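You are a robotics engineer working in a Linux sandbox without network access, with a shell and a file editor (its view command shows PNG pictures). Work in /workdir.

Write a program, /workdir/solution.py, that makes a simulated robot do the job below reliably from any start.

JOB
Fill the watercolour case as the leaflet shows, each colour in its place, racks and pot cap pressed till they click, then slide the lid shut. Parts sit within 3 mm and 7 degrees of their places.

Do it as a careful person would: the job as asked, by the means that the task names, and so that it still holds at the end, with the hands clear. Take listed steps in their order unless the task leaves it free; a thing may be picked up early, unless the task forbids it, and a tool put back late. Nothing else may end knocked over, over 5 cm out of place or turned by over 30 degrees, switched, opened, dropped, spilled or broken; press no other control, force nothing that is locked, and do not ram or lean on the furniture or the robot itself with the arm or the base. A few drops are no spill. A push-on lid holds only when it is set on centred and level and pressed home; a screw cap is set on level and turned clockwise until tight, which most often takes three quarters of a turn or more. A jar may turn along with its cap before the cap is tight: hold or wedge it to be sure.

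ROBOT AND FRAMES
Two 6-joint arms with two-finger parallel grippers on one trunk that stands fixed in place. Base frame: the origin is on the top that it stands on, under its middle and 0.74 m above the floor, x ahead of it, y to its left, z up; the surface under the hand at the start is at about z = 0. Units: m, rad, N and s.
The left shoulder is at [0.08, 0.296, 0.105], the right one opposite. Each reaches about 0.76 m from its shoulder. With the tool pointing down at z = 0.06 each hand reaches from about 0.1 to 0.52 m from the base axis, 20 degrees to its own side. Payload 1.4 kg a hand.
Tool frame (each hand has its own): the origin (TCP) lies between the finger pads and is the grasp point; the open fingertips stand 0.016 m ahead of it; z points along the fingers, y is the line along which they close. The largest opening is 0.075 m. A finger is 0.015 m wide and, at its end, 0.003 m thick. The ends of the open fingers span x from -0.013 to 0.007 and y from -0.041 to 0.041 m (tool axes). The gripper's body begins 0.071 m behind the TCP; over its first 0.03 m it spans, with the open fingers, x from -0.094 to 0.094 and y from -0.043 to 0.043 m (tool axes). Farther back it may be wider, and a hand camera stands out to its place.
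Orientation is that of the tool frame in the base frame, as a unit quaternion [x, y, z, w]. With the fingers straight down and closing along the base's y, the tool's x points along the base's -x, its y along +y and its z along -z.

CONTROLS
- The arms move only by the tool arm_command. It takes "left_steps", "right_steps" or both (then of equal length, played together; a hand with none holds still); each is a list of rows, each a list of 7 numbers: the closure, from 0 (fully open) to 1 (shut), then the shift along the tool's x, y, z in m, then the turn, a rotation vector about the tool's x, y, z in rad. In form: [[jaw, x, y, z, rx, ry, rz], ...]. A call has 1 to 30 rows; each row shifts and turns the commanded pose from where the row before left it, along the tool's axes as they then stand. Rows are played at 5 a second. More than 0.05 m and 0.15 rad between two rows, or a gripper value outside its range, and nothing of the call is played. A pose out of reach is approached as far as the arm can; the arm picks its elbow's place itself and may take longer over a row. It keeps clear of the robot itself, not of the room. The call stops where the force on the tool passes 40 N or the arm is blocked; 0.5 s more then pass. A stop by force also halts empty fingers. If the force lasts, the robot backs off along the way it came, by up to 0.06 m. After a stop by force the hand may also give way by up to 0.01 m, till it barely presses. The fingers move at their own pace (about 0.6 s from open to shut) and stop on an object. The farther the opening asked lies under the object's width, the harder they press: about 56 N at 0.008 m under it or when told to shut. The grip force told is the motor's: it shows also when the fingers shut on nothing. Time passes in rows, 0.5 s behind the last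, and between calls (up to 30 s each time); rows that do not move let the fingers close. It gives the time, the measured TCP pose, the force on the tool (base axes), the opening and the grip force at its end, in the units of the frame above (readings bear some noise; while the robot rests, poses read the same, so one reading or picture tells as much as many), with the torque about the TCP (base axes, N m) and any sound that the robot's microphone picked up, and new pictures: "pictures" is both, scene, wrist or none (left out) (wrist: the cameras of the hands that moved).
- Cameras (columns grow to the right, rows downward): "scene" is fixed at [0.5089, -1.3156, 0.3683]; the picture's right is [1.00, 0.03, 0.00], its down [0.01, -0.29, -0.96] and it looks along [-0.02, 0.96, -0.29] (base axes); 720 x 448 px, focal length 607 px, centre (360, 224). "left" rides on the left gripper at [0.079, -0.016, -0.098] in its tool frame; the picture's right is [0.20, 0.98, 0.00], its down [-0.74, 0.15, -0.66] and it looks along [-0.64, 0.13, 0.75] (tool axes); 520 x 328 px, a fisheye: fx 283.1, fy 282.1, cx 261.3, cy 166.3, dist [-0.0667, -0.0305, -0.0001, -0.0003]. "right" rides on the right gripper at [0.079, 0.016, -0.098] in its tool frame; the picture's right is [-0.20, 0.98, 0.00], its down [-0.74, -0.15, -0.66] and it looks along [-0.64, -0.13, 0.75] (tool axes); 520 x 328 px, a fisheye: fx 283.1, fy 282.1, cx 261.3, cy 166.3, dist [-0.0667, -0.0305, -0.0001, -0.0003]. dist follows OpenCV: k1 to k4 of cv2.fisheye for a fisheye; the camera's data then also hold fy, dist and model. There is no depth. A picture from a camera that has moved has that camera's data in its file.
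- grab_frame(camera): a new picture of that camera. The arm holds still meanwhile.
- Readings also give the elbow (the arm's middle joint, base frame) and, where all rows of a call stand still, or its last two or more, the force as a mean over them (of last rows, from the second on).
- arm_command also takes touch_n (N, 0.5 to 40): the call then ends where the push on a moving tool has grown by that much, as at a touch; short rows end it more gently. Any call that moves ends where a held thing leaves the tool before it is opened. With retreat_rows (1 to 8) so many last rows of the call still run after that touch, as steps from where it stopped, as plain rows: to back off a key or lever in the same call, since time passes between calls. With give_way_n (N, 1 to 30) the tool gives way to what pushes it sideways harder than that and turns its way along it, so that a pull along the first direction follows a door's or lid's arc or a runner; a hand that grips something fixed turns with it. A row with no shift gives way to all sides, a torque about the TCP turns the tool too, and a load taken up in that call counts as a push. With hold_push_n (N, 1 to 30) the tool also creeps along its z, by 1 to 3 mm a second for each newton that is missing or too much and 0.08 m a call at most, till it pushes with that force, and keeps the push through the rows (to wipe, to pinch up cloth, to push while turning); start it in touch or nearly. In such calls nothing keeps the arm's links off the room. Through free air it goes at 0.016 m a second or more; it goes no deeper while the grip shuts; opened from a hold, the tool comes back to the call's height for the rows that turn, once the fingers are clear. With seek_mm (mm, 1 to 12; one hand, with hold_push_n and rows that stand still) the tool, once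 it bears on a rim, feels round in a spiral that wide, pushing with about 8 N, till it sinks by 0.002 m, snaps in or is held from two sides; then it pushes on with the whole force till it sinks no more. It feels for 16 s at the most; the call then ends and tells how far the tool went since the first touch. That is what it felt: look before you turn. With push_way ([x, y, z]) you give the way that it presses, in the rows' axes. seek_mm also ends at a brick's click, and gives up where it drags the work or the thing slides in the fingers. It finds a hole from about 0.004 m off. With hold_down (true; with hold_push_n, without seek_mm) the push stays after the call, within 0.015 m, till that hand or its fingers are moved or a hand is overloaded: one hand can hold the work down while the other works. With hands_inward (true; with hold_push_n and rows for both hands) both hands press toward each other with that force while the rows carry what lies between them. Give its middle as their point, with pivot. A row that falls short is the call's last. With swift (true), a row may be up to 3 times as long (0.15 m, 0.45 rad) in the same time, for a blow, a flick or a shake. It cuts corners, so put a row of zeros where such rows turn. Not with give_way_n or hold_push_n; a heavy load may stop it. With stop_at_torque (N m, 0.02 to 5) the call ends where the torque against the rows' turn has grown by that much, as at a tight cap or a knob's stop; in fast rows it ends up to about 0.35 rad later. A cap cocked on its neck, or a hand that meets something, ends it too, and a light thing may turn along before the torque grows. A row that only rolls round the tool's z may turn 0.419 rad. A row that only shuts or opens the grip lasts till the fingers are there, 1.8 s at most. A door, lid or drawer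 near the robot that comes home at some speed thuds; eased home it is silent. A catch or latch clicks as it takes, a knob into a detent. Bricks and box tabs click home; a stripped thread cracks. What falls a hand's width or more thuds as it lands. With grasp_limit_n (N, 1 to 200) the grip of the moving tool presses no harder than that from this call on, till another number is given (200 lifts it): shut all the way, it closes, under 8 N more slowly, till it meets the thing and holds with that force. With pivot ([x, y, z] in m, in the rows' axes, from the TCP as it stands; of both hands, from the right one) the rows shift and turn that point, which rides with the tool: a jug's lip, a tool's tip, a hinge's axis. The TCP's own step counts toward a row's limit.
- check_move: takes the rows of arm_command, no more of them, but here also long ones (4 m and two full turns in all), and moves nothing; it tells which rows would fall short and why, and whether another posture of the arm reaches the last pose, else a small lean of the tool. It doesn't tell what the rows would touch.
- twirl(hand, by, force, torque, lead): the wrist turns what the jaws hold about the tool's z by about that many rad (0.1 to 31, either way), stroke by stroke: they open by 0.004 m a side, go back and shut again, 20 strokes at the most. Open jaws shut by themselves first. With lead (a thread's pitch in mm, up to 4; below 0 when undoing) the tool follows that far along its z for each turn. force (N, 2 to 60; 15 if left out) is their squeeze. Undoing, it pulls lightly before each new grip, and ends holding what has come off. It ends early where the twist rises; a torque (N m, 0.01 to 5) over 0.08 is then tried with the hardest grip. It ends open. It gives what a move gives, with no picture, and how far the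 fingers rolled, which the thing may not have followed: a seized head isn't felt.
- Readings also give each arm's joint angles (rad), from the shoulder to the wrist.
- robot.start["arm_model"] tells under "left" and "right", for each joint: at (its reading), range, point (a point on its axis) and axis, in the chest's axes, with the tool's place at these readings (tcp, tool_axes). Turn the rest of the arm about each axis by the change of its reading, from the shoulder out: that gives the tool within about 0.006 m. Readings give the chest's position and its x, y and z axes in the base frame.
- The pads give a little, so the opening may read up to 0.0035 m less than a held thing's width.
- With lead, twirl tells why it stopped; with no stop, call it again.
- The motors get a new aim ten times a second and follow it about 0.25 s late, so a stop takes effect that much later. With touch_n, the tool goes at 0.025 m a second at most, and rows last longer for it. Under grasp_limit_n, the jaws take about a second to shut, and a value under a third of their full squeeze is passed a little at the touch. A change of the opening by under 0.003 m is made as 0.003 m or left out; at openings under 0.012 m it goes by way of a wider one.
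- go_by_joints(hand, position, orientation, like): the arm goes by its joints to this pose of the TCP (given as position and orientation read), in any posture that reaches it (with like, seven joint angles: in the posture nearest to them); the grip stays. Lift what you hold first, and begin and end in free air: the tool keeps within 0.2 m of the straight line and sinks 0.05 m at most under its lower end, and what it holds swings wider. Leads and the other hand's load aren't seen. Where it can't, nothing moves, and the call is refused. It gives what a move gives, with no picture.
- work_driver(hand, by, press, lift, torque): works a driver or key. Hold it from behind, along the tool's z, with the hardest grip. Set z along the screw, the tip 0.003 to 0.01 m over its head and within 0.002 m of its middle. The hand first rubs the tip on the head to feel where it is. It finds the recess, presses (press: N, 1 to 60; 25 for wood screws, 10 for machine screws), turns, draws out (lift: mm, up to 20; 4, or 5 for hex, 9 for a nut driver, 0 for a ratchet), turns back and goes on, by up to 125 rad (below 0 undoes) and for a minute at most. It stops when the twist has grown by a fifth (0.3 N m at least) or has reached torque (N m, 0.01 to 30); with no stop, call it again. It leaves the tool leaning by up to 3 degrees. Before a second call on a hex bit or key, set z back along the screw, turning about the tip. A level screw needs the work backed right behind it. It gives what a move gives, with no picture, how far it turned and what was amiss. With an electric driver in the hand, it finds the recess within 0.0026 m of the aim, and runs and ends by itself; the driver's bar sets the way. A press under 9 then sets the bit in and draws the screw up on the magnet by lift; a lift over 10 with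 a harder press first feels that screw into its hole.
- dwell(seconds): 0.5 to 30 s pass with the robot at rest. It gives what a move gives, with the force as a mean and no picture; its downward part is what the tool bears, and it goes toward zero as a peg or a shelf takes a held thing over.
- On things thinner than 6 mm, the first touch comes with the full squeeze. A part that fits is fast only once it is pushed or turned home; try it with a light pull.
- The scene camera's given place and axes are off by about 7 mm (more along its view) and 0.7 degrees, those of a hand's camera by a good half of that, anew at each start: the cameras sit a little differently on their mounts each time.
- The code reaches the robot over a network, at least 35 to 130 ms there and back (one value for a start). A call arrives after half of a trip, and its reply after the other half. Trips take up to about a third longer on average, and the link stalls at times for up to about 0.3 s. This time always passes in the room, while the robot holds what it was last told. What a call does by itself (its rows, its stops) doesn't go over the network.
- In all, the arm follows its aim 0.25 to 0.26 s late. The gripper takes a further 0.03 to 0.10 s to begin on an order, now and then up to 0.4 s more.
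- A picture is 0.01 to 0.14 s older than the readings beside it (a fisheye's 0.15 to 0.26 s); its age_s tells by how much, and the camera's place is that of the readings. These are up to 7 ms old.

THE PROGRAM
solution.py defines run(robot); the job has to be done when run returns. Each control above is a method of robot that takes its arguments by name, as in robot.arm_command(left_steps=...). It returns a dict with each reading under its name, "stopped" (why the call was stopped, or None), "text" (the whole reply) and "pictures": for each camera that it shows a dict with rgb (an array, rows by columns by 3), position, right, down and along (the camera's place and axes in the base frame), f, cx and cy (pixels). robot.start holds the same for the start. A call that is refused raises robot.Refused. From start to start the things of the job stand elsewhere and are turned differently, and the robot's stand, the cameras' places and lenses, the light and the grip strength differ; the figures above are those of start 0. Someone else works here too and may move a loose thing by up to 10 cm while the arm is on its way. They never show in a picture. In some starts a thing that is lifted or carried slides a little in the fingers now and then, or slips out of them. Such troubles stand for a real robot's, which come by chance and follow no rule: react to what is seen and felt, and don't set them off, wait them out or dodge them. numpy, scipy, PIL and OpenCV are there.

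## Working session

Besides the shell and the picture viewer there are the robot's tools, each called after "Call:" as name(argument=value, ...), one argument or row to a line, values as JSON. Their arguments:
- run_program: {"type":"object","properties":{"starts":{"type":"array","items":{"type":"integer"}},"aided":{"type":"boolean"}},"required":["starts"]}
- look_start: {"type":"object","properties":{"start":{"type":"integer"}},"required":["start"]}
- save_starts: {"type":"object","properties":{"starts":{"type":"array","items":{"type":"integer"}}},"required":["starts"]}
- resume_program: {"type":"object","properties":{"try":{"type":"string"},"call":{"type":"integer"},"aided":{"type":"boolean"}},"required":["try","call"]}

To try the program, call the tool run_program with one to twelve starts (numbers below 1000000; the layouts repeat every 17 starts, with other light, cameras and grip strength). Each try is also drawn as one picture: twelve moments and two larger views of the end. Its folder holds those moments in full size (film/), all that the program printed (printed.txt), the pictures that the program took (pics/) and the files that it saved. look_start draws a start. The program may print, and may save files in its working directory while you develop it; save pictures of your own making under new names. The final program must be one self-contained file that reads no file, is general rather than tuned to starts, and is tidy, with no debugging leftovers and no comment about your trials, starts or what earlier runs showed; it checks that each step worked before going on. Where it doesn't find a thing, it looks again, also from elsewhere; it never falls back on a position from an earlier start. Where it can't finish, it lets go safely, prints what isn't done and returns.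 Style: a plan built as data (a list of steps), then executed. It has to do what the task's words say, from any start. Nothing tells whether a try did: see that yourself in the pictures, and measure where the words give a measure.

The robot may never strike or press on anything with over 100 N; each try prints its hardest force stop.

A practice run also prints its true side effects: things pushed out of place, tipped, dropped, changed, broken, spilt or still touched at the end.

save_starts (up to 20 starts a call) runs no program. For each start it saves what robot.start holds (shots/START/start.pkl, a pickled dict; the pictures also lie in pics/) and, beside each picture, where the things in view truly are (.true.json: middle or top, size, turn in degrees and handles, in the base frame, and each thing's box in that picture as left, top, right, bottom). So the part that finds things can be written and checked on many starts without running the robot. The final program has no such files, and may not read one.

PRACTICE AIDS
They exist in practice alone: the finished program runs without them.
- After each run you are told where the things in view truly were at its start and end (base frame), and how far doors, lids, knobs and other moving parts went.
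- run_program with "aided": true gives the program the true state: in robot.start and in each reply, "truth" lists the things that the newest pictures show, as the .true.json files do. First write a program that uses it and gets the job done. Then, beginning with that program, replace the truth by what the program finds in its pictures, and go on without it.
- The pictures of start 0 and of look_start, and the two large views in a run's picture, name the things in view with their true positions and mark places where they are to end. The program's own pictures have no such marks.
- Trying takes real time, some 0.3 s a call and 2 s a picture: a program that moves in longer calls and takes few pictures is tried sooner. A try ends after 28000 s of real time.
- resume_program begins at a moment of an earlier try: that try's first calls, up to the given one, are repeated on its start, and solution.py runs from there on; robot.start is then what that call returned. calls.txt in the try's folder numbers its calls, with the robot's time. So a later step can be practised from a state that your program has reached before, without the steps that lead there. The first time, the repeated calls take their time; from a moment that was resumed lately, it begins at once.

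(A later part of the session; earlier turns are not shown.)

View /workdir/runs/088_start267/film.png

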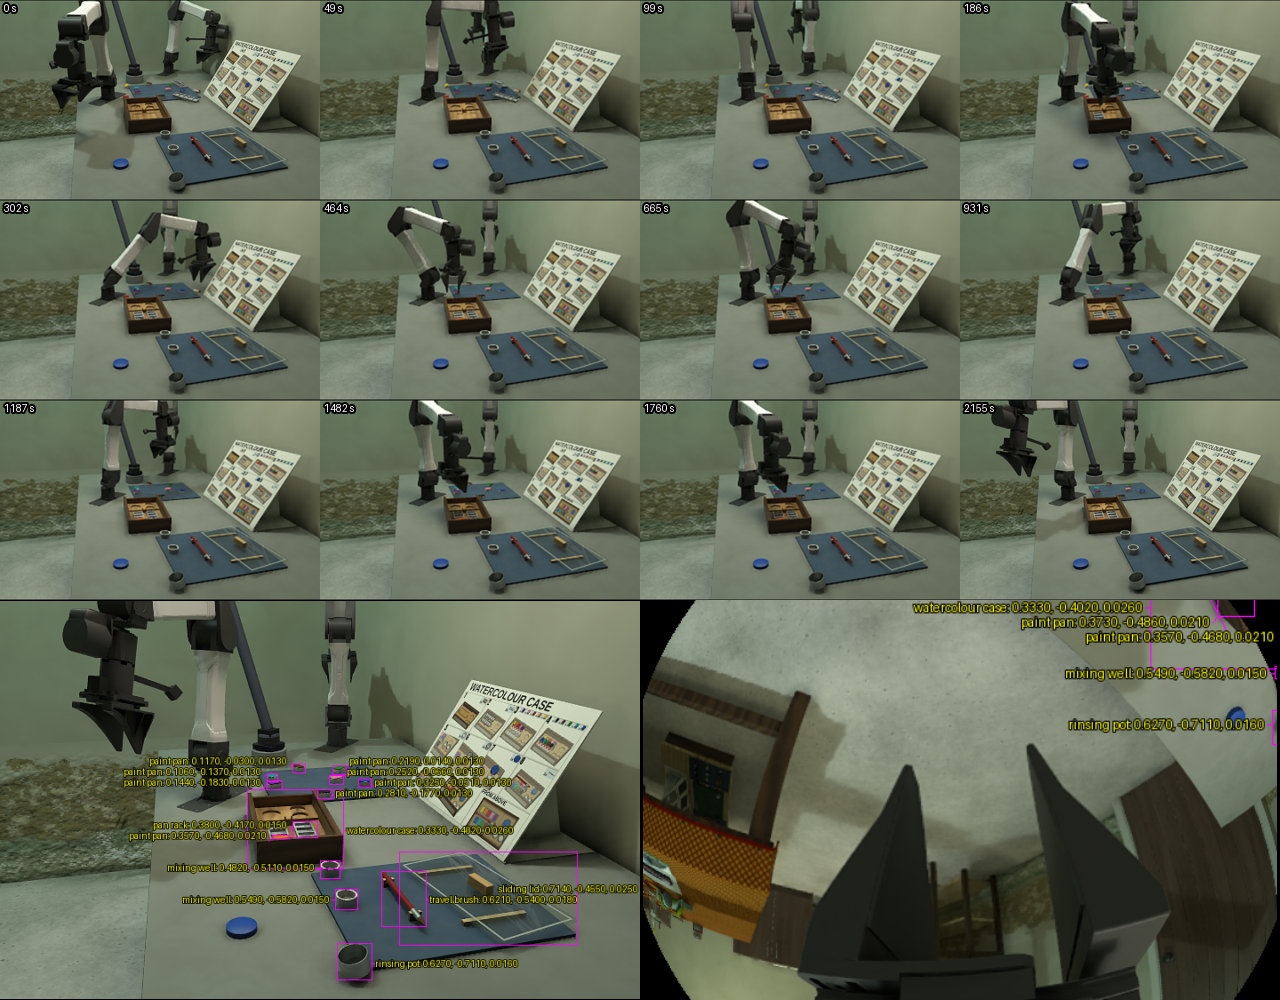

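View /workdir/pics/b.png

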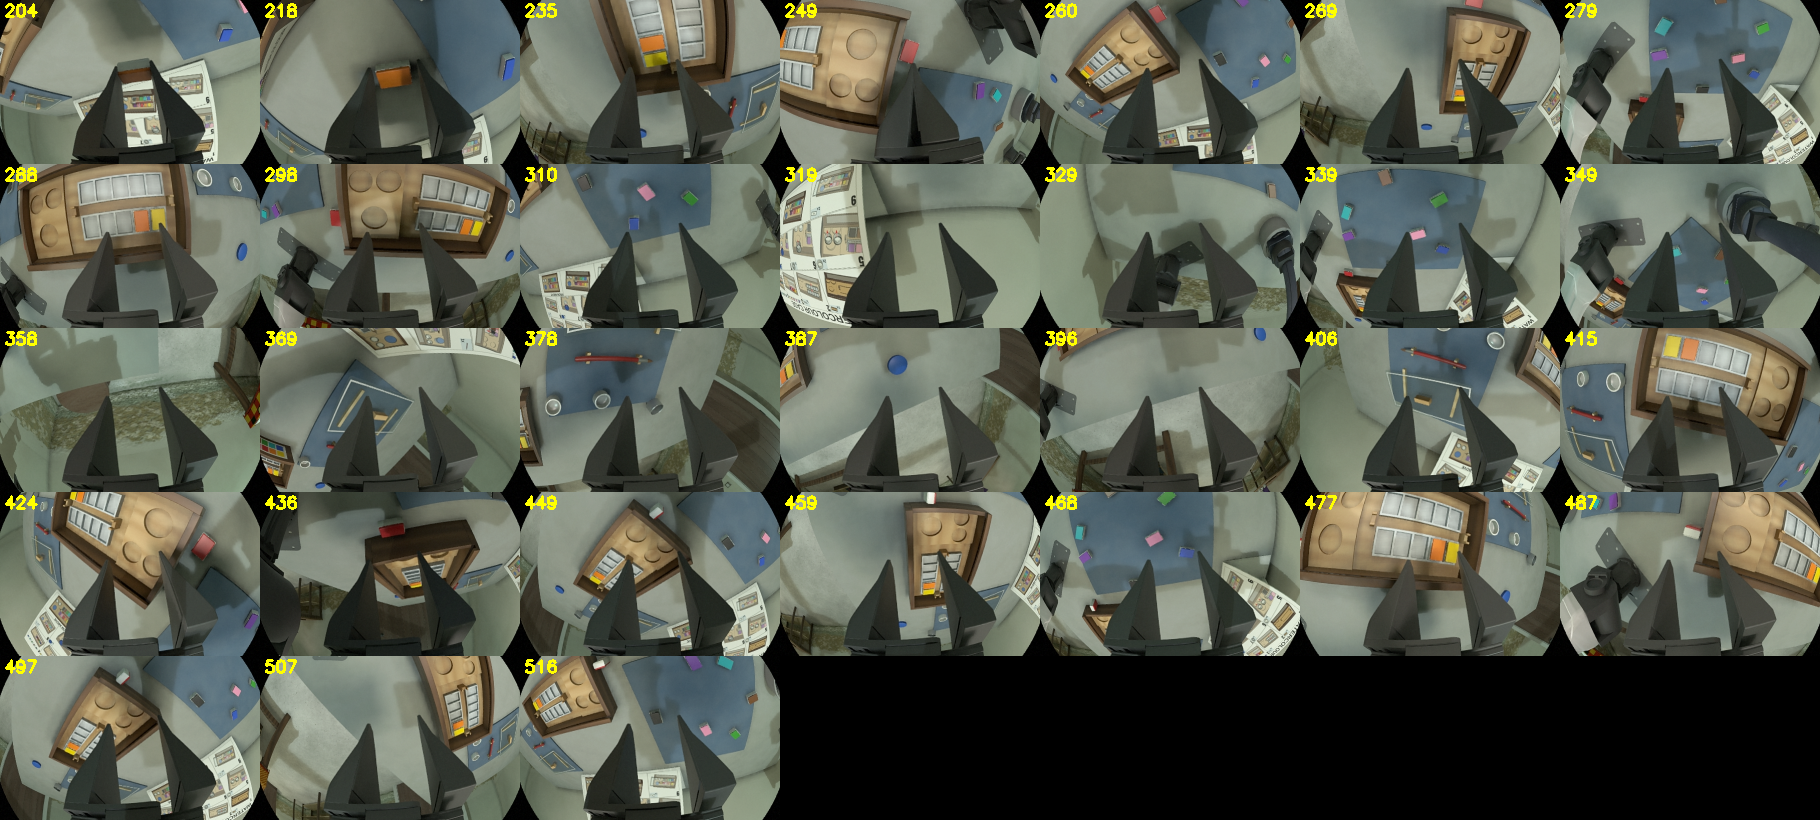

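```bash
cd /workdir && python3 sh.py 088_start267 236 305 1 0.1 1;python3 sh.py 088_start267 418 450 1 0.1 1; python3 sh.py 088_start267 500 1215 1 0.1 1; python3 cr.py 088_start267 4 0.85 238 241 244 249 252 298 301 304 424 427 430 433 436 440 445 487
```

```text
[238, 243, 249, 252, 256, 260, 263, 266, 269, 273, 276, 279, 282, 285, 288, 292, 295, 298, 303]
[418, 421, 424, 428, 431, 436, 439, 446, 449]
[500, 503, 507, 510, 513, 516, 519, 522, 525, 528, 531, 535, 538, 541, 544, 547, 550, 554, 557, 560, 563, 566, 569, 572, 575, 578, 581, 584, 587, 590, 597, 600, 603, 606, 609, 612, 615, 618, 621, 624, 629, 633, 636, 639, 642, 645, 648, 651, 654, 657, 660, 664, 667, 671, 674, 677, 680, 683, 686, 691, 694, 697, 700, 703, 706, 709, 712, 715, 718, 721, 724, 727, 730, 733, 736, 739, 742, 746, 749, 752, 755, 758, 761, 764, 767, 770, 778, 787, 790, 793, 796, 799, 802, 805, 808, 816, 819, 822, 825, 828, 831, 834, 837, 840, 843, 846, 849, 857, 860, 863, 866, 869, 872, 875, 878, 881, 884, 887, 890, 898, 901, 904, 907, 910, 913, 916, 919, 922, 925, 929, 932, 935, 938, 941, 944, 947, 950, 953, 957, 960, 963, 966, 969, 972, 975, 978, 981, 984, 987, 991, 994, 997, 1000, 1004, 1007, 1010, 1013, 1020, 1023, 1026, 1029, 1032, 1035, 1038, 1041, 1044, 1047, 1050, 1053, 1057, 1060, 1064, 1067, 1070, 1073, 1076, 1079, 1083, 1086, 1089, 1093, 1096, 1099, 1102, 1105, 1109, 1113, 1116, 1119, 1122, 1125, 1128, 1131, 1134, 1137, 1140, 1143, 1146, 1149, 1152, 1155, 1158, 1161, 1164, 1167, 1171, 1174, 1177, 1180, 1184, 1187, 1190, 1193, 1196, 1199, 1202, 1205, 1208, 1211, 1214]
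```

View /workdir/pics/a.png

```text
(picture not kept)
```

```bash
cd /workdir && cat src/j_slides.py
```

```text
# ---------------------------------------------------------------- dragging with a fingertip

SLANTS = np.array([rot_y(-pitch) @ rot_x(side) @ DOWN @ rot_z(roll) for pitch, side, roll in zip(*combinations(
    np.array([-60, -45, -30, -15, 0, 15, 30, 40, 50, 56, 62]) * DEG, np.array([0, -20, 20]) * DEG,
    np.array([0, -45, 45, -90, 90, -110, 110]) * DEG))])


def fingertip(tools):
    """The point of the shut fingers that touches first, in the tool frame."""
    corners = np.vstack([TIP + (0, side, 0) for side in (0.002, -0.002)])
    weights = np.exp(-(tools[..., 2, :3] @ corners.T) / 0.002)
    return weights @ corners / weights.sum(-1, keepdims=True)


@dataclass
class Drag:
    arm: Arm
    part: Part
    tool: np.ndarray        # as the fingertip touches
    way: np.ndarray
    gain: float


def dragged(part, points, ways):
    """Where a thing gets to when points of it are drawn along ways: it trails behind them."""
    levers = (points - part.middle)[..., :2]
    askew = wrap(heading(ways) - heading(levers))
    rate = ramp(norm(levers), 0.008, 0.02) * norm(levers) / (norm(levers) ** 2 + (0.6 * norm(part.kind.half[:2])) ** 2)
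    turn = askew - 2 * np.arctan(np.tan(askew / 2) * np.exp(-rate * norm(ways)))
    return pose(points + ways) @ rot_z(turn) @ pose(-points) @ part.T


def remoteness(room, arms, kind, poses):
    """About how hard a part is to take at each pose: too far, askew out there or by the robot's foot."""
    middles, costs = apply(poses, kind.middle), []
    for arm in arms:
        out = (middles - arm.root)[..., :2]
        askew = np.sin(yaw_of(poses) - heading(out)) * (not kind.round)
        costs.append((np.maximum(norm(out) - 0.4, 0) / 0.15) ** 2 + 3 * ramp(norm(out), 0.5, 0.68) * askew ** 2)
    near = [box_distance((middles - arm.root)[..., :2], -FOOT[:2], FOOT[:2]) for arm in room.arms] + [norm(middles[..., :2]) - 0.06]
    return np.min(costs, 0) + 3 * ramp(np.min(near, 0), 0.1, 0)


def gains_at(room, part, poses, cost_of, boxes, riders=()):
    """What is gained by drawing a thing, with others on it, to each of some poses, which lie in rows along the ways that lead there."""
    outline = np.vstack([apply(inv(part.T) @ thing.T, thing.kind.rim[::2]) for thing in (part, *riders)])
    gaps = room.plan_gap(np.concatenate([[part.T], poses.reshape(-1, 4, 4)]), outline, boxes)
    free = np.cumprod(gaps[1:].reshape(poses.shape[:-2]) > min(gaps[0] - 0.001, 0.004), -1) > 0
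    room_gained = np.minimum(gaps[1:], 0.025).reshape(free.shape) - min(gaps[0], 0.025)
    return np.where(free, cost_of(part.T) - cost_of(poses) + 12 * room_gained, -np.inf)


def fan(count):
    """Level ways in all directions, in so many steps each."""
    return apply(rot_z(np.arange(24) * np.pi / 12), np.outer(np.arange(1, count + 1), (0.012, 0, 0)))


def board_path(room, board, cost_of):
    """The straight, free way for a board that lowers the cost of its pose most; None if there is little to gain."""
    ways, boxes = fan(13), [(thing.T, *thing.kind.boxes[0]) for thing in (room.case, *room.boards) if thing is not board]
    riders = [part for part in room.parts if part.seat is None and board.covers(part, 0.02)]
    gains = gains_at(room, board, pose(ways) @ board.T, cost_of, boxes, riders) - 12 * norm(ways)
    best = np.unravel_index(gains.argmax(), gains.shape)
    return slide(board.T, pose(ways[best]) @ board.T) if gains[best] > 0.5 else None


def best_drag(room, arms, part, cost_of):
    """The drag of a part that lowers the cost of its pose most; None if there is none."""
    kind, underside = part.kind, apply(part.T, part.kind.corners)[:, 2].min()

    def lies_over(T, low, high):
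        return box_distance(apply(inv(T) @ part.T, kind.surface)[:, :2], MM * np.array(low[:2]), MM * np.array(high[:2])).min() < -0.004

    in_the_way = [(T, low, high) for T, low, high in room.boxes([part])
                  if T[2, 3] + MM * high[2] > underside + 0.002 and not lies_over(T, low, high)]
    ups = np.sign(part.T[2, :3]) * (np.abs(part.T[2, :3]) == np.abs(part.T[2, :3]).max())
    spots = np.c_[(*combinations(*(up * half if up else around(max(half - 0.015, 0), 0.04) for up, half in zip(ups, kind.half))),)]
    points, ways = apply(part.T, kind.middle + spots), fan(8)
    gains = gains_at(room, part, dragged(part, points[:, None, None], ways), cost_of, in_the_way)
    downhill = (part.T[:3, :3] @ ups) * (1, 1, 0)      # the fingertip holds on a slope only if it draws uphill
    gains -= 2 * norm(ways) + 3 * norm(spots * (ups == 0))[:, None, None]
    gains -= 4 * ramp(norm(downhill), 0.12, 0.2) * (1 + unit(ways) @ unit(downhill))
    boxes = room.boxes([part]) + [(part.T, *box) for box in kind.boxes[1:]]

    @cache
    def touches(arm, spot):
        tools = rot_z(heading(points[spot] - arm.root)) @ SLANTS
        tools = pose(points[spot]) @ tools @ pose(-fingertip(tools))
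        costs = tool_costs(room, arm, shift(z=0.003) @ tools, 0, boxes)
        return tools[np.isfinite(costs)], costs[np.isfinite(costs)]

    best = None
    for index in zip(*np.unravel_index(np.argsort(-gains, None), gains.shape)):
        if gains[index] < max(0.3, best.gain + 0.2 if best else 0):
            break
        for arm in arms:
            tools, costs = touches(arm, index[0])
            if len(tools):
                ends = pose(ways[index[1:]] * np.array([[0.5], [1]]) + 0.003 * UP)[:, None] @ tools
                costs = 0.1 * (costs + tool_costs(room, arm, ends, 0, boxes).max(0))
                if gains[index] - costs.min() > (best.gain if best else 0):
                    best = Drag(arm, part, tools[costs.argmin()], ways[index[1:]], gains[index] - costs.min())
    return best


# ---------------------------------------------------------------- making room for the lid

CASE_RIM = loop(rectangle(CASE_LENGTH, CASE_WIDTH, 0), ANY, 12)[:, :3]
LID_SHUT = shift(MM * (LID[0] - INNER_LENGTH), 0, MM * GROOVE[0])
LID_CORNER = MM * np.array([-LID[0], LID[1], 0])


def lid_at(x, y=LID[1], z=0.0, yaw=0.0, roll=0.0, pitch=0.0):
    """The lid in the case's frame, by the leading corner on the warm side: mm, from the grooves' floor, and degrees."""
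    return shift(MM * x, MM * y, MM * (GROOVE[0] + z)) @ rot_z(yaw * DEG) @ rot_y(pitch * DEG) @ rot_x(-roll * DEG) @ pose(-LID_CORNER)


def entry_costs(arm, poses):
    """How awkward it is to slide the lid in with the case at each pose; best is straight away from the arm's base."""
    out = (apply(poses, lid_at(CASE_LENGTH)[:3, 3]) - arm.root)[..., :2]
    askew = np.abs(wrap(heading(-out) - yaw_of(poses)))
    return np.interp(askew / DEG, (10, 35, 60, 90, 180), (0, 1.5, 4, 6, 7)) + ((norm(out) - 0.27) / 0.12) ** 2


def lid_fits(room, arm, case, spare):
    """Whether an arm can take the lid half way into the case at a pose with one grasp, and home with another."""
    grasps = [grasp for grasp in GRASPS["lid"] if not grasp.cost]
    lids = case @ np.array([lid_at(x) for x in (CASE_LENGTH + 15, 0, -INNER_LENGTH - 10)])
    if room.plan_gap(lids[:1], CASE_RIM, [])[0] < 0.008 + 0.015 * spare:
        return False
    tools = (lids[:, None] @ LID_KIND.symmetry)[:, :, None] @ np.array([grasp.T for grasp in grasps])
    costs = tool_costs(room, arm, tools, 0.03, [])
    return np.min(costs[0] + costs[1] + [grasp.fitting for grasp in grasps]) < 4 - spare and costs[2].min() < 2.4 - 0.6 * spare


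def slide(*poses):
    """Level poses in small steps through some others."""
    path = [poses[0]]
    for a, b in zip(poses, poses[1:]):
        step = between(a, b)
        path += [nudge(a, share * step) for share in np.linspace(0, 1, 2 + int(norm(step[:3]) / 0.012 + abs(step[5]) / 0.09))[1:]]


def case_path(room, cost_of, suits):
    """A free way for the case to the suitable place that costs least, the way included; None if there is no better one."""
    boxes = [(thing.T, *thing.kind.boxes[0]) for thing in room.boards + room.parts if thing.seat is None and not room.case.covers(thing)]
    start = inv(room.bench) @ room.case.T
    x, y, yaws = start[0, 3] + around(0.39, 0.015), start[1, 3] + around(0.6, 0.015), yaw_of(start) + np.arange(48) * 7.5 * DEG
    places = room.bench @ flat(*combinations(x, y, yaws))
    grid = np.arange(len(places)).reshape(len(x), len(y), len(yaws))
    first, gaps = grid[len(x) // 2, len(y) // 2, 0], room.plan_gap(places, CASE_RIM, boxes)
    away = norm(apply(places, CASE_RIM[:1])[:, 0] - apply(places[first], CASE_RIM[0])) + norm((places - places[first])[:, :3, 3])
    free = gaps > np.minimum(gaps[first] - 0.002 + 0.05 * away, 0.005)
    pairs = [(grid[:-1], grid[1:]), (grid[:, :-1], grid[:, 1:]), (grid, np.roll(grid, 1, 2))]
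    a, b = np.hstack([np.reshape(pair, (2, -1)) for pair in pairs])
    a, b = a[free[a] & free[b]], b[free[a] & free[b]]
    lengths = 0.045 * (1 + 2 * ramp(np.minimum(gaps[a], gaps[b]), 0.025, 0))
    efforts, before = dijkstra(csr_matrix((lengths, (a, b)), (grid.size,) * 2), False, first, True)
    goals = np.flatnonzero(np.isfinite(efforts) & ((gaps > 0.012) | (efforts == 0)))
    costs = cost_of(places[goals]) + efforts[goals] + 1.5 * (goals != first)
    goal = next((goal for spare in (1, 0) for goal in goals[np.argsort(costs)] if suits(places[goal], spare * (goal != first))), None)
    if goal is None or goal == first:
        return None
    note("case goal", "%.1f" % cost_of(places[[goal]])[0], between(room.bench, places[goal]))
    nodes, corners = [goal], [0]
    while nodes[-1] != first:
        nodes.append(before[nodes[-1]])
    for k in range(2, len(nodes)):
        short_cut = slide(places[nodes[corners[-1]]], places[nodes[k]])
        if room.plan_gap(short_cut, CASE_RIM, boxes).min() < min(gaps[nodes[corners[-1]:k + 1]].min(), 0.02) - 0.001:
            corners.append(k - 1)
    return slide(*places[[first] + [nodes[k] for k in corners[::-1]]])
```

```bash
cd /workdir && cat src/g_room.py
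```

```text
# ---------------------------------------------------------------- the room and ways through it

WALL = 0.17
SLATS = [((13, y - 4, 0), (113, y + 4, 14)) for y in (75, -75)]
BRUSH_RESTS = [((-57, y - 3, 0), (-39, y + 3, 13.5)) for y in (55, -48)]
PRONGS = [((x - 2, y - 3, 0), (x + 2, y + 3, 20)) for x in (-55, -41) for y in (55, -48)]
FORKS = [((x - 3, -7.5, 0), (x + 3, 7.5, 34)) for x in (-110, 26.5)]
UPRIGHT, FOLDED, TUCKED = np.array([[0, -0.15, 1.7, 1.3, 0, 0], [0, -0.75, 2.15, 1.2, 0, 0], [0, -0.72, 1.2, 1.4, 0, 0]])
HEADROOM = 0.02


def moved(arm, q, way):
    """Angles near q that shift the tool by about a way."""
    J = jacobian(arm.root, q, forward(arm.root, q)[:3, 3]) * np.array([1, 1, 1, 0.15, 0.15, 0.15])[:, None]
    q = q + J.T @ np.linalg.solve(J @ J.T + 0.0005 * np.eye(6), np.r_[way, 0, 0, 0])
    return np.clip(q, JOINT_LOW + arm.bend(q) + 0.02, JOINT_HIGH + arm.bend(q) - 0.02)


class Room:
    """What is known to stand where, and how clear of it an arm stays."""

    def __init__(self, arms, bench):
        self.arms, self.bench = arms, bench
        self.leaflet, self.leaflet_doubt = bench, (0.035, 0.15)
        reached = max((apply(inv(bench), arm.outset[:, :3])[:, 0] + arm.outset[:, 3]).max() for arm in arms)
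        self.wall = max(WALL - 0.08, reached - 0.04)    # till the bench has been measured
        self.boards, self.case, self.parts = [], None, []
        self.mishaps = []       # the tool's poses at troubles, to be shunned
        self.phantoms = []      # the kinds and places of parts that a close look didn't find
        self.lost = []          # parts as they were last seen, that haven't turned up since
        self.carried = []       # parts that have been in a hand
        self.random = np.random.default_rng(0)

    def other(self, arm):
        return self.arms[1 - self.arms.index(arm)]

    def bodies(self, arm, q):
        """Balls round the parts of the robot that may stand in the way of an arm's camera."""
        return np.vstack([MAST_BALLS, arm_balls(arm.root, q)[0], self.other(arm).balls()])

    def look(self, arm):
        return arm.look(self.bodies(arm, arm.q))

    def put_case(self, T):
        self.case.T = level(T)
        for part in self.parts:
            if part.seat is not None:
                part.T = self.case.T @ part.seat

    def missing(self, kind):
        return kind.count - sum(part.kind is kind for part in self.parts)

    def vacant(self, part):
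        """Whether a part could be where it seems to be, and not in another one or in a wall of the case."""
        others = [other for other in self.parts if other.kind is not LID_KIND
                  and not (other.kind is HOLDERS.get(part.kind) and other.seat is not None)]
        balls = placed(inv(self.case.T) @ part.T, part.kind.balls)
        depth = max((balls[:, 3] - box_distance(balls[:, :3], *MM * np.array(wall))).max() for wall in CASE_WALLS[:4])
        return depth < 0.0035 and not any(part.overlaps(other) for other in others)

    def bears(self, part):
        """Whether a part in the case lies on something, and not in a seated pan."""
        points = apply(part.T, part.kind.surface)
        gaps = [box_distance(apply(inv(pan.T), points) - pan.kind.middle, -pan.kind.half, pan.kind.half).min()
                for pan in self.parts if pan.kind is PAN_KIND and pan.seat is not None]
        return min(gaps, default=0) > -0.0035 and (points[:, 2] - self.support(points, 0.003)).min() < 0.006

    def name_paints(self):
        for pan, name in match_paints(self.parts)[0].items():
            pan.colour = name

    def behind_walls(self, points, eye):
        return behind(apply(inv(self.case.T), points), apply(inv(self.case.T), eye), CASE_WALLS[:4])

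    def ground(self, points, soft=0.001, grow=0.0):
        """The height of the table or board under points."""
        half = MM * np.array(BOARD_SIZE) + grow
        beside = [box_distance(apply(inv(board.T), points)[..., :2], -half, half) for board in self.boards]
        return MM * BOARD_HEIGHT * ramp(np.min(beside, 0), soft, -soft)

    def furniture(self):
        """The boards and the case as boxes: a pose, and a low and a high corner in mm."""
        if self.case is None:
            return [(self.bench, (-600, -750, 0), (0, 750, CASE_HEIGHT))]
        return ([(board.T, *board.kind.boxes[0]) for board in self.boards]
                + [(self.boards[1].T, *box) for box in SLATS + BRUSH_RESTS]
                + [(self.case.T, *box) for box in CASE_WALLS + FORKS])

    def boxes(self, skip=()):
        prongs = [(board.T, *box) for board in self.boards[1:] for box in PRONGS]
        return self.furniture() + prongs + [(part.T, *box) for part in self.parts if part not in skip for box in part.kind.boxes]

    def support(self, points, grow):
        """The height of what lies under points, loose parts aside, with each thing grown a little."""
        heights = np.zeros(len(points))
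        for T, low, high in self.furniture() + [(part.T, *part.kind.boxes[0]) for part in self.parts if part.seat is not None]:
            over = box_distance(apply(inv(T), points)[:, :2], MM * np.array(low[:2]), MM * np.array(high[:2])) < grow
            heights[over] = np.maximum(heights[over], T[2, 3] + MM * high[2])
        return heights

    def settled(self, kind, T, grow=0.0):
        """The pose in which a part comes to rest if let down from the level pose T."""
        points = apply(T, kind.surface)
        points = points[points[:, 2] < points[:, 2].min() + 0.0008]
        support = self.support(points, grow)
        middle, slope = apply(T, kind.middle), np.zeros(2)
        for step in (0.07, 0.012, 0.002):
            slopes = slope + step * np.c_[(*combinations(around(6, 1), around(6, 1)),)]
            lifts = (support - points[:, 2] - slopes @ (points - middle)[:, :2].T).max(1)
            best = (lifts + 0.0005 * norm(slopes)).argmin()
            slope = slopes[best]
        return pose(middle + lifts[best] * UP) @ rot((slope[1], -slope[0], 0)) @ pose(-middle) @ T

    def low_gap(self, balls, boxes):
        """The gap between balls and the table with these boxes on it, as far as it is small."""
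        gaps = balls[..., 2] - balls[..., 3]
        low = gaps < MM * CASE_HEIGHT + 2 * HEADROOM
        near, least = balls[low], gaps[low]
        for T, *corners in boxes if len(near) else ():
            corners = MM * np.array(corners)
            centre, size = apply(T, corners.mean(0)), norm(corners[1] - corners[0]) / 2 + 2 * HEADROOM
            close = norm(near[:, :2] - centre[:2]) - near[:, 3] < size
            gap = box_distance(apply(inv(T), near[close, :3]), *corners) - near[close, 3]
            least[close] = np.minimum(least[close], gap)
        gaps[low] = least
        return gaps.min(-1)

    def plan_gap(self, poses, outline, boxes):
        """Seen from above, how far an outline at each pose stays from boxes, the robot, the leaflet and the table's edge."""
        depth, width = np.array(self.leaflet_doubt) / MM
        boxes = boxes + [(pose(arm.root), *upright(*FOOT / MM)) for arm in self.arms] + [(np.eye(4), *upright(70, 70, 0))]
        boxes.append((self.leaflet, (-depth, -LEAFLET_WIDTH - width, 0), (300, LEAFLET_WIDTH + width, 0)))
        gaps, size = np.full(len(poses), 2 * HEADROOM), norm(outline).max() + 2 * HEADROOM
        for T, low, high, sign in [(*box, 1) for box in boxes] + [(self.bench, (-570, -700), (WALL / MM, 700), -1)]:
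            def gap(points):
                return sign * box_distance(points[..., :2], MM * np.array(low[:2]), MM * np.array(high[:2]))
            near = (gaps > -0.03) & (gap(apply(inv(T), poses[:, :3, 3])) < size)
            gaps[near] = np.minimum(gaps[near], in_batches(lambda some: gap(apply(inv(T) @ some, outline)).min(-1), poses[near], 1000))
        return gaps

    def high_gap(self, balls):
        """The gap between balls and the leaflet, the wall and the camera mast."""
        x, y, z = np.moveaxis(apply(inv(self.leaflet), balls[..., :3]), -1, 0)
        (back, top), (depth, width) = MM * np.array(LEAFLET_TOP), self.leaflet_doubt
        leaflet = np.max([(z * back - x * top) / np.hypot(back, top) - depth, np.abs(y) - MM * LEAFLET_WIDTH - width, z - top - depth], 0)
        wall = self.wall - apply(inv(self.bench), balls[..., :3])[..., 0]
        return np.minimum((np.minimum(leaflet, wall) - balls[..., 3]).min(-1), ball_gap(balls, MAST_BALLS))

    def clearance(self, arm, q, gap, load=None, boxes=None, planning=False):
        """How clear of everything an arm is at each of the angles q, with load as balls in the tool frame."""
        upper, fore, tool = arm_balls(arm.root, q)
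        balls = hand_balls(arm.side, gap) if load is None else np.vstack([load, hand_balls(arm.side, gap)])
        hand = placed(tool, balls)
        whole = np.concatenate([hand[..., ::2, :], hand[..., -1:, :], fore, upper[..., 3:, :]], -2)
        other = self.other(arm)
        other = other.outline(self.parked(other) if planning else other.q)
        own = arm.self_gap(q, gap)
        if load is not None:
            own = np.minimum(own, ball_gap(hand[..., :len(load), :], upper))
        return np.min([self.low_gap(np.concatenate([hand, fore[..., -2:, :]], -2), self.boxes([arm.held]) if boxes is None else boxes),
                       self.high_gap(whole), ball_gap(whole, other) - 0.035,
                       2 * own, 0.7 * arm.slack(q)], 0)

    def way_out(self, arm, q, length):
        """The shift of the tool, upward or aslant, that gets an arm clearest from some angles."""
        ways = length * unit(UP + np.vstack([0 * UP, *apply(rot_z(np.arange(8) * np.pi / 4), np.outer((0.5, 1.2), (1, 0, 0)))]))
        paths = np.array([np.linspace(q, moved(arm, q, way), 7) for way in ways])
        gaps = np.minimum(self.clearance(arm, paths, arm.gap, arm.load), np.linspace(0.004, 0.03, 7))
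        return ways[(gaps.mean(1) + 0.008 * ways[:, 2] / length).argmax()]

    def route(self, arm, goal):
        """Angles that lead to goal with headroom, which is less only near the ends; short steps where it is small."""
        start, random = arm.q, self.random
        gap = max(arm.gap, arm.opening)
        boxes = self.boxes([arm.held]) + [(self.bench, (-600, -750, 0), (0, 750, CASE_HEIGHT - 15))]    # the case may be anywhere

        def paced(vias):
            path = [start, *vias, goal]
            legs = [np.linspace(a, b, 3 + int(40 * np.abs(a - b) @ (0.7, 0.6, 0.5, 0.3, 0.3, 0.15))) for a, b in zip(path, path[1:])]
            q = np.vstack(legs)
            if arm.slack(q).min() < min(0.01, arm.slack(start)):
                return None
            gaps = self.clearance(arm, q, gap, arm.load, boxes)
            needed = [gaps[end] - 0.002 + 0.03 * np.abs(q - q[end]).max(1) for end in (0, -1)]
            if np.any(gaps < np.minimum(np.min(needed, 0), HEADROOM)):
                return None
            poses = forward(arm.root, q)
            steps = between(poses[:-1], poses[1:])
            lengths = np.max([norm(steps[:, :3]), 0.3 * norm(steps[:, 3:]), 0.3 * np.abs(np.diff(q, axis=0)).max(1)], 0)
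            rows = np.r_[0, np.cumsum(lengths / np.clip(0.8 * gaps[1:], 0.01, 0.037))]
            return np.transpose([np.interp(np.linspace(0, rows[-1], int(rows[-1]) + 2)[1:], rows, angles) for angles in q.T])

        def folded(q, like):
            return np.r_[q[0], like[1:5], q[5]]

        tries = [[]]
        for way in [height * UP for height in (0.02, 0.045, 0.08, 0.13)] + [self.way_out(arm, start, 0.05)]:
            a, b = moved(arm, start, way), moved(arm, goal, way)
            tries += [[a], [b], [a, b]]
        ends = [(start, goal), [moved(arm, q, self.way_out(arm, q, 0.06)) for q in (start, goal)]]
        for like in [TUCKED] * (self.case is None) + [posture(0.3, 0.17, 8), posture(0.17, 0.16, 5), FOLDED, TUCKED]:
            for first, last in ends:
                a, b = folded(first, like), folded(last, like)
                tries += [[first, *vias, last] for vias in ([a], [b], [a, b])]
        for count in [1] * 30 + [2] * 120 + [3] * 60:
            yaws = np.sort(random.uniform(min(start[0], goal[0]) - 0.6, max(start[0], goal[0]) + 0.6, count))
            first, last = ends[random.integers(2)]
            tries.append([first, *(np.r_[yaw, random.choice([FOLDED, TUCKED, posture(random.uniform(0.16, 0.4), 0.17, 8)])[1:5],
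                                         random.choice([start[5], goal[5], random.uniform(-2, 2)])]
                                   for yaw in yaws[::1 if goal[0] > start[0] else -1]), last])
        for vias in tries:
            if (path := paced(vias)) is not None:
                return path
        raise Shortfall(f"the {arm.name} arm has no free way")

    def travel(self, arm, goal, **options):
        for last_try in (False, False, True):
            with suppress(() if last_try else Shortfall):
                arm.sync()
                return arm.follow(self.route(arm, goal), **options)

    def parked(self, arm):
        """The angles that turn an arm away from the other one, folded over its base if there is little room."""
        yaws = np.outer(arm.side * np.array([1.5, 1.8, 2.1, 2.4, 1.1, 0.7, 0.3, 0, -0.4, -0.8]), np.eye(6)[0])
        goals = np.vstack([UPRIGHT + yaws[:5], TUCKED + yaws])
        return goals[np.argmax([min(self.high_gap(arm.outline(q)), 4 * HEADROOM) + 0.05 * q[1] for q in goals])]
```

```bash
cd /workdir && cat src/j_grasps.py; cat dev.py x20.py rs.sh build.sh; python3 cr.py 088_start267 4 0.7 590 597 624 629 770 778 787 808 816 849 857 890 898 1013 1020 1214
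```

```text
# ---------------------------------------------------------------- choosing grasps

HOVER, SPARE, CUP_WALL = 0.055, 0.014, 0.002
AWKWARD = 3.0       # a part that costs more to take is drawn nearer first
TIP = MM * np.array([[-6, 0, 16], [7, 0, 16]])      # the corners of a fingertip, in the tool frame


@dataclass(eq=False)
class Grasp:
    T: np.ndarray       # the tool in the part's frame as it takes hold
    shut: np.ndarray    # the same once the fingers have shut and lined the part up
    opening: float
    width: float
    cost: float         # of taking the part so
    fitting: float      # the cost of leading it into its seat so
    by_rim: bool = False


def across(centre, lever, width, swings, turn=np.eye(4), most=30, skews=(0,), cost=0.0, floor=-np.inf):
    """Grasps that close along the y axis of turn, swung about it from straight down and skewed; in mm and degrees."""
    poses = turn @ rot_y(np.multiply(swings, DEG)) @ DOWN
    poses[:, :3, 3] = MM * (centre - poses[:, :3, 2] * lever)
    grasps = []
    for T, swing in zip(poses @ pose(-PAD), swings):
        T[2, 3] += max(0, MM * floor - apply(T, TIP)[:, 2].min())
        for skew in skews if abs(swing) < 55 else (0,):
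            askew = pose(MM * np.array(centre)) @ rot_z(skew * DEG) @ pose(-MM * np.array(centre))
            grasps.append(Grasp(askew @ T, T, MM * (width + 0.2 * abs(skew)) + SPARE, MM * width,
                                cost + abs(skew) / 20, (swing / 15) ** 2 if abs(swing) <= most else np.inf))
    return grasps


def overturned(kind, grasps):
    """The like of some grasps for a part that lies upside down."""
    return [replace(grasp, T=kind.overturn @ grasp.T, shut=kind.overturn @ grasp.shut, fitting=np.inf) for grasp in grasps]


def astride(kind, back, height, tilt, gap, end):
    """The tool in a cup's frame, tilted from straight down, with one fingertip so far back from its wall and the other a gap away."""
    return shift(0, -kind.half[0] - back, height) @ rot_x(tilt) @ shift(0, gap / 2, 0.016) @ rot_z(end) @ DOWN @ shift(-PAD[0])


def by_the_rim(kind):
    """Slanting grasps of a cup's near wall, for one that is too far away to be taken across."""
    tall = 2 * kind.half[2]
    return [Grasp(astride(kind, 0.005, 0.008, tilt, opening, end), astride(kind, 0, tall - 0.006, 0, CUP_WALL, end), opening, CUP_WALL,
                  AWKWARD, np.inf, True)
            for tilt, end in zip(*combinations(np.arange(36, 80, 4) * DEG, HALF_TURN)) for opening in [tall / np.sin(tilt) + 0.004]]


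ROUND_ABOUT, FROM_ABOVE, ASKEW = np.arange(-180, 180, 7.5), np.arange(-52.5, 53, 7.5), (0, -12, 12)
WALL_SPOTS = [((x, y, 37), 10, 0) for x in (-90, -45, 0, 45, 90) for y in (70, -70)] + [((-124, 0, 37), 8, np.pi / 2)]
GRASPS = {
    "pan": across((0, 0, 7), (5, 9, 4), 30, ROUND_ABOUT, skews=ASKEW) + across((0, 0, 7), (5, 9, 2), 20, ROUND_ABOUT, rot_z(np.pi / 2), -1),
    "rack": across((0, 0, 5), (0, 0, 2.5), 37, FROM_ABOVE, skews=ASKEW, floor=1.5),
    "well": across((0, 0, 8.5), (0, 0, 5), 32, ROUND_ABOUT) + by_the_rim(WELL_KIND),
    "pot": across((0, 0, 12), (0, 0, 6), 38, ROUND_ABOUT) + by_the_rim(POT_KIND),
    "cap": across((0, 0, 4.5), (0, 0, 1), 43, FROM_ABOVE, floor=1.2)
    + overturned(CAP_KIND, across((0, 0, 4.5), (0, 0, 1), 43, FROM_ABOVE[FROM_ABOVE <= 0], floor=1.2)),
    "brush": [grasp for end in HALF_TURN for x in (0, -25, 25, -70)
              for grasp in across((x, 0, 0), (0, 0, 0), 9, FROM_ABOVE, rot_z(end), 30 if abs(x) < 30 else -1,
                                  cost=abs(x) / 50, floor=-3.7)],
    "lid": across((0, 0, 12), (0, 0, 1), 14, FROM_ABOVE, most=23, skews=ASKEW, floor=6),
    "case": [grasp for end in HALF_TURN for centre, width, yaw in WALL_SPOTS
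             for grasp in across(centre, (0, 0, 0), width, (0, -15, 15, -30, 30), rot_z(yaw + end), cost=abs(centre[0]) / 100)],
    "board": [grasp for end in HALF_TURN for y in (55, -48)
              for grasp in across((-48, y, 11), (0, 0, 0), 18, FROM_ABOVE, rot_z(np.pi / 2 + end), floor=7.5)],
}


def hover(T, height=HOVER):
    """The pose that a tool pose is approached from."""
    return pose(height * unit(UP - T[..., :3, 2])) @ T


def tool_costs(room, arm, tools, opening, boxes, leeway=0.02):
    """How awkward it is to bring the tool to each pose from its hover; infinite where that can't be done."""
    q = inverse(arm.root, np.array([tools, hover(tools, 0.012), hover(tools)]))
    slack, tilt = arm.slack(q).min(0), tilt_of(tools @ DOWN)
    costs, able = np.full(slack.shape, np.inf), (slack > leeway) & (tilt < 65 * DEG)
    if able.any():
        q = q[:, able]
        gaps = in_batches(lambda some: room.clearance(arm, some, opening, None, boxes, planning=True), q.swapaxes(0, 1), 100).T
        gaps[0] += 0.002
        costs[able] = (np.where(gaps.min(0) > 0.002, ramp(gaps.min(0), 0.006, 0.002) + 2 * ramp(gaps[1:].min(0), 0.006, 0.002), np.inf)
                       + 3 * ramp(arm.self_gap(q[0], opening), 0.014, 0.003) + 1.5 * ramp((q - arm.bend(q))[0, :, 2], 0.7, 0.42)
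                       + 0.03 * np.abs(q[0, :, 4:]) @ (3, 1))
    for T in room.mishaps:
        costs += 1.5 * ramp(norm(tools[..., :3, 3] - T[:3, 3]), 0.12, 0.07) * ramp(norm(norm(tools[..., :3, :3] - T[:3, :3])), 0.6, 0.15)
    return costs + (tilt / (45 * DEG)) ** 2 + 0.6 * ramp(slack, 0.25, 0.02)


def grasp_costs(room, arm, grasps, poses, boxes, taking, seating):
    """How awkward each grasp of a part is at each of its poses."""
    openings = np.array([grasp.opening - 0.004 * seating for grasp in grasps])
    tools = poses @ np.array([grasp.T if taking else grasp.shut for grasp in grasps])[:, None]
    costs = np.zeros(tools.shape[:2]) + np.array([[grasp.cost if taking else 0] for grasp in grasps])
    for opening in np.unique(openings):
        costs[openings == opening] += tool_costs(room, arm, tools[openings == opening], opening, boxes, 0.14 if seating else 0.02)
    return costs


def uneven(room, kind, poses):
    """Whether a part at each pose would lie on or by the edge of a board."""
    rim = kind.rim[::4]
    return np.ptp(room.ground(apply(poses, rim + 0.008 * unit(rim * (1, 1, 0)))), axis=-1) > 0


def free_places(room, part, arms):
    """A few level poses on even ground, clear of other things, that the arms reach with ease."""
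    kind, points = part.kind, bench_points(room)
    points[:, 2] = room.ground(points)
    boxes = [(T, np.subtract(low, high[2] / 2), np.add(high, high[2] / 2)) for T, low, high in room.boxes([part]) if high[2] > BOARD_HEIGHT]
    reaches = np.array([norm(points[:, :2] - arm.root[:2]) for arm in arms])
    places = []
    for arm, reach in zip(arms, reaches):
        for yaw in [0] if kind.round else np.arange(0, (2 if kind is BRUSH_KIND else 1) * np.pi, np.pi / 4):
            poses = pose(points) @ rot_z(heading(points - arm.root) + yaw)
            gaps = room.plan_gap(poses, kind.rim, boxes)
            costs = np.where(gaps > 0.008, 3 * ramp(gaps, 0.04, 0.005), np.inf) + 3 * uneven(room, kind, poses)
            for off in (reach - 0.3, reach - 0.41, reach - 0.52, np.abs(reaches - 0.33).max(0)):
                best = (costs + 8 * np.abs(off) + norm(points - part.middle)).argmin()
                places += [poses[best]] * bool(np.isfinite(costs[best]))
                costs = costs + ramp(norm(points - points[best]), 0.1, 0.03)
    return places


@dataclass
class Move:
    arm: Arm
    grasp: Grasp
    start: np.ndarray       # of the part's equal poses at either end, those that the grasp goes with
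    end: np.ndarray
    cost: float = 0.0       # of taking the part
    last: bool = False      # whether it ends in the seat


def leaning(kind, T, place, degrees):
    """A part at rest at T, and the same tipped onto its edges by so much, about the axes of a level place."""
    middle = apply(T, kind.middle)
    poses = pose(middle) @ rot(degrees * DEG * np.vstack([0 * UP, place[:3, :2].T, -place[:3, :2].T])) @ pose(-middle) @ T
    lows = apply(poses, kind.rim)[..., 2].min(-1)
    return pose(np.outer(lows[0] - lows, UP)) @ poses


def first_move(room, arms, part, seat, fitters=()):
    """The first of the easiest moves, with regrasps where needed, by which one of the fitters seats a part.

    Without a seat the part is to stand upright anywhere. None if there are no such moves.
    """
    kind, holder = part.kind, next((arm for arm in arms if arm.held is part), None)
    grasps = [grasp for grasp in GRASPS[kind.name] if part.T[2, 2] > 0.9 or not grasp.by_rim]
    if holder:      # its fingertips may meet the ground a little before the part does
        grasps.append(replace(holder.grasp, shut=inv(holder.hold) @ shift(z=-0.003), cost=np.inf, fitting=np.inf))
    toppled = len(kind.rests) > 1 and bool(holder or part.T[2, 2] < 0.7)

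    def options(poses, taking, skip=(), seating=False):
        """By arm and grasp, the least cost at some poses, of which the first is preferred, and the equal pose that has it."""
        poses = (np.reshape(poses, (-1, 1, 4, 4)) @ kind.symmetry).reshape(-1, 4, 4)
        costs = np.array([grasp_costs(room, arm, grasps, poses, room.boxes([part, *skip]), taking, seating) for arm in arms])
        costs[..., len(kind.symmetry):] += 1
        tools = poses @ np.array([grasp.T for grasp in grasps])[:, None]
        top = apply(poses[0], kind.middle) + np.abs(poses[0, 2, :3]) @ kind.half * UP
        for lookouts in [tools] * (seating or taking) + [hover(tools)] * taking:
            eyes = np.array([apply(lookouts, arm.mount[:3, 3]) for arm in arms]).reshape(-1, 3)
            costs += 0.7 * room.behind_walls(eyes, top).reshape(costs.shape)
        return [costs.min(-1), poses[costs.argmin(-1)]]

    def stop(place, rest, lean):
        """The options for setting the part down on a place and for taking it again."""
        T = room.settled(kind, place @ rest)
        return options(leaning(kind, T, place, lean) if toppled else T, False), options(T, True)

    def price(a, b):
        return 1.5 + (a[0] + b[0]).min()

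    here, goals = options(part.T, True), []
    if holder:
        here[0] = np.where([[arm is holder and grasp is grasps[-1] for grasp in grasps] for arm in arms], 0, np.inf)
    if seat is not None:
        beneath = [other for other in room.parts if other.seat is not None and other.kind is HOLDERS.get(kind)
                   and norm((other.T - seat)[:2, 3]) < other.kind.half.max()]
        goals = [options(seat, False, beneath, True)]
        goals[0][0] = 2 * goals[0][0] + [[grasp.fitting if arm in fitters else np.inf for grasp in grasps] for arm in arms]
    ways = [(price(here, goal), goal) for goal in goals]
    if np.isfinite(here[0]).any() and min([cost for cost, _ in ways], default=np.inf) > 3.5:
        places = free_places(room, part, arms)
        stops = [stop(place, kind.rests[0], 28) for place in places]
        onward = [(min((price(up, goal) for goal in goals), default=0), down) for down, up in stops]
        ways += [(price(here, down) + cost, down) for cost, down in onward]
        if not any(np.isfinite(cost) for cost, _ in ways):
            ends, lean = HALF_TURN + np.pi / 2 * kind.round, 0 if kind is CAP_KIND else 20
            stops += [stop(place @ rot_z(end), rest, lean) for place in places for end in ends for rest in kind.rests[1:3] * toppled]
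            ways += [(price(here, down) + min(price(up, stand) + cost for cost, stand in onward), down) for down, up in stops]
    cost, there = min(ways, key=lambda way: way[0], default=(np.inf, None))
    if not np.isfinite(cost):
        return None
    best = np.unravel_index((here[0] + there[0]).argmin(), here[0].shape)
    return Move(arms[best[0]], grasps[best[1]], here[1][best], there[1][best], here[0][best], any(there is goal for goal in goals))


def awkward(room, part, move):
    """Whether a part had better be drawn nearer than taken by a move. Just behind a board, a cup's rim can't be hooked."""
    if move.grasp.by_rim and not room.boards[1].covers(part, part.kind.half[0] - 0.0055) and room.boards[1].covers(part, 0.06):
        return True
    return move.cost > AWKWARD + 2.5 * (part.kind.round + move.grasp.by_rim)


def farthest_move(room, arms, part, path):
    """The move that slides a thing farthest along a path of poses, and the poses that it takes it through."""
    grasps, options = [grasp for grasp in GRASPS[part.kind.name] if np.array_equal(grasp.T, grasp.shut)], []
    for arm in arms:
        for poses in path @ part.kind.symmetry[:, None]:
            tools = poses[:, None] @ np.array([grasp.T for grasp in grasps])
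            costs = tool_costs(room, arm, tools[0], grasps[0].opening, room.boxes([part]))
            able = np.isfinite(tool_costs(room, arm, tools, grasps[0].opening, []))
            for grasp, cost, count, T in zip(grasps, costs, np.cumprod(able, 0).sum(0), tools[0]):
                options.append((cost + grasp.cost + 3 * norm(T[:3, 3] - arm.root) - count, arm, grasp, poses[:count]))
    cost, arm, grasp, poses = min(options, key=lambda option: option[0])
    if not np.isfinite(cost) or len(poses) < 2:
        raise Trouble(f"the {part.kind.name} is out of reach")
    return Move(arm, grasp, poses[0], poses[-1]), poses


# ================================================================ development harness
import pickle, io, glob as _glob, traceback, time as _time
np.set_printoptions(precision=1, suppress=True, linewidth=200)
QUIET = False
class Spy:
    def __init__(s, robot, count=0):
        s.robot, s.count, s.log, s.start, s.Refused, s.views = robot, count, [], robot.start, robot.Refused, []
    def __getattr__(s, name):
        def call(**k):
            s.count += 1
            r = getattr(s.robot, name)(**k)
            s.log.append((s.count, name, {a: b for a, b in k.items() if 'steps' not in a}, {a: b for a, b in r.items() if a != 'pictures'}))
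            extra = [l for l in r['text'].split('\n') if not l.startswith(('left_', 'right_', 'chest', 'clock')) and 'joints allow' not in l]
            if name != 'grab_frame' and extra: note('  >>', ' | '.join(extra)[:300])
            return r
        return call
SPY = None
LINES = []
def note(*items):
    def show(x):
        if isinstance(x, np.ndarray) and x.shape == (6,): return '[%.1f %.1f %.1f | %.1f %.1f %.1f]' % (*(x[:3] / MM), *(x[3:] / DEG))
        return str(x)
    line = ' '.join([str(SPY.count if SPY else '')] + [show(x) for x in items])
    LINES.append(line)
    if not QUIET: print(line)
def _shared():
    out = {n: v for n, v in globals().items() if isinstance(v, (type, Kind, type(note))) and getattr(v, '__module__', None) == note.__module__}
    out['SPY'] = SPY
    return out
def dump(obj, path):
    names = {id(v): n for n, v in _shared().items() if v is not None}
    class P(pickle.Pickler):
        def persistent_id(s, o): return names.get(id(o))
    with open(path, 'wb') as f: P(f).dump(obj)
def undump(path):
    class U(pickle.Unpickler):
        def persistent_load(s, n): return globals()[n]
    with open(path, 'rb') as f: return U(f).load()
def checkpoint(w, name):
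    dump((SPY.count, w), f'ck_{name}.pkl'); flush(); return name + ' %ds' % (_time.time() - T0)
T0 = _time.time()
def flush():
    open('notes.txt', 'w').write('\n'.join(LINES) + '\n')
_look = Room.look
def _spied_look(room, arm):
    v = _look(room, arm)
    if SPY is not None and room.case is not None:
        SPY.views.append(dict(call=SPY.count, rgb=cv2.imencode('.jpg', v.rgb, [1, 97, cv2.IMWRITE_JPEG_SAMPLING_FACTOR, cv2.IMWRITE_JPEG_SAMPLING_FACTOR_444])[1], T=v.T, tool=v.tool, gap=v.gap, arm=arm.name, blocked=np.packbits(v.blocked), gain=v.gain, focal=v.focal, centre=v.centre, dist=v.dist,
                              case=room.case.T, parts=[(p.kind.name, p.T, p.colour) for p in room.parts], hold=arm.hold, held=arm.held and arm.held.kind.name))
    return v
Room.look = _spied_look
Arm.force = property(lambda arm: np.array(arm.reply[arm.name + '_contact_force']))
_read = Arm.read
def _spied_read(arm, reply):
    _read(arm, reply); arm.reply = reply
Arm.read = _spied_read
_follow = Arm.follow
LAGS = []
def _spied_follow(arm, path, pace=0.04, still=1, forces=(0 * UP,), **k):
    q0 = arm.q
    _follow(arm, path, pace, still, forces, **k)
    if len(path): LAGS.append(dict(call=SPY.count, arm=arm.name, q0=q0, path=np.array(path), pace=pace, still=still, force=np.array(forces[-1]), aim=arm.aim, motor=arm.motor, q=arm.q, droop=arm.droop(arm.q), z=arm.tool[2, 3], friction=arm.friction(arm.q), rub=arm.rub))
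Arm.follow = _spied_follow
_final_run = run
def run(robot):
    global SPY
    SPY = Spy(robot)
    try:
        if RESUME:
            SPY.count, w = undump(_glob.glob('/workdir/runs/%s*/ck_%s.pkl' % RESUME)[0])
            if w.room and not hasattr(w.room, 'carried'): w.room.carried = [Part(k, np.eye(4)) for k in (PAN_KIND, CAP_KIND, WELL_KIND, POT_KIND)]
            for a in w.arms:
                if not hasattr(a, 'nominal_root'): a.nominal_root = a.root
        else:
            w = Worker(SPY)
        experiment(w)
    except Exception:
        print(" | ".join(l.strip() for l in traceback.format_exc(limit=-4).split("\n")[1:] if "~" not in l and "^" not in l)[-600:])
    finally:
        pickle.dump(dict(log=SPY.log, views=SPY.views, lags=LAGS), open('log.pkl', 'wb')); open('notes.txt', 'w').write('\n'.join(LINES) + '\n')
def pick(w, name, colour=None, k=0):
    return [p for p in w.room.parts if p.kind.name == name and (colour is None or p.colour == colour)][k]
def truth(name, near=None):
    """the true place of a thing in the case's frame (mm), from the latest reply that lists both"""
    L = [e[3]['truth'] for e in SPY.log if e[3].get('truth')]
    if not L: return None
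    cases = [t for l in L for t in l if t['name'] == 'watercolour case']
    if not cases: return None
    C = flat(*cases[-1]['centre'][:2], cases[-1]['yaw'] * DEG)
    out = [(apply(inv(C), np.array(t['centre'])) / MM, wrap(t['yaw'] - cases[-1]['yaw'], 180), t['tilt']) for t in L[-1] if name in t['name']]
    if near is not None: out = sorted(out, key=lambda o: norm(o[0][:2] - np.array(near)[:2]))[:1]
    return ' '.join('T(%.1f %.1f %.1f y%d t%d)' % (*(o[0] - (0 if near is None else np.array(near))), o[1], o[2]) for o in out)
RESUME = None
def experiment(w):
    global QUIET
    QUIET = True
    left = work(w)
    print("LEFT", [s.name for s in left][:3], "calls", SPY.count, "clock", w.busy.reply.get("clock"), "real %.0f" % (_time.time() - T0))
#!/bin/bash
# rs.sh RUN ck END : build a resume test that stops before PLAN[END]
cd /workdir; sed "s/@R/$1/; s/@C/$2/; s/@E/$3/" x22.t > x22.py; ./build.sh dev.py x22.py; grep " $2 [0-9]*s$" runs/$1/notes.txt | cut -c1-100
#!/bin/bash
# build.sh [extra files]: lib.py = all of src; solution.py = src + extras
cd /workdir; cat src/*.py > lib.py; cat src/*.py "$@" > solution.py
```

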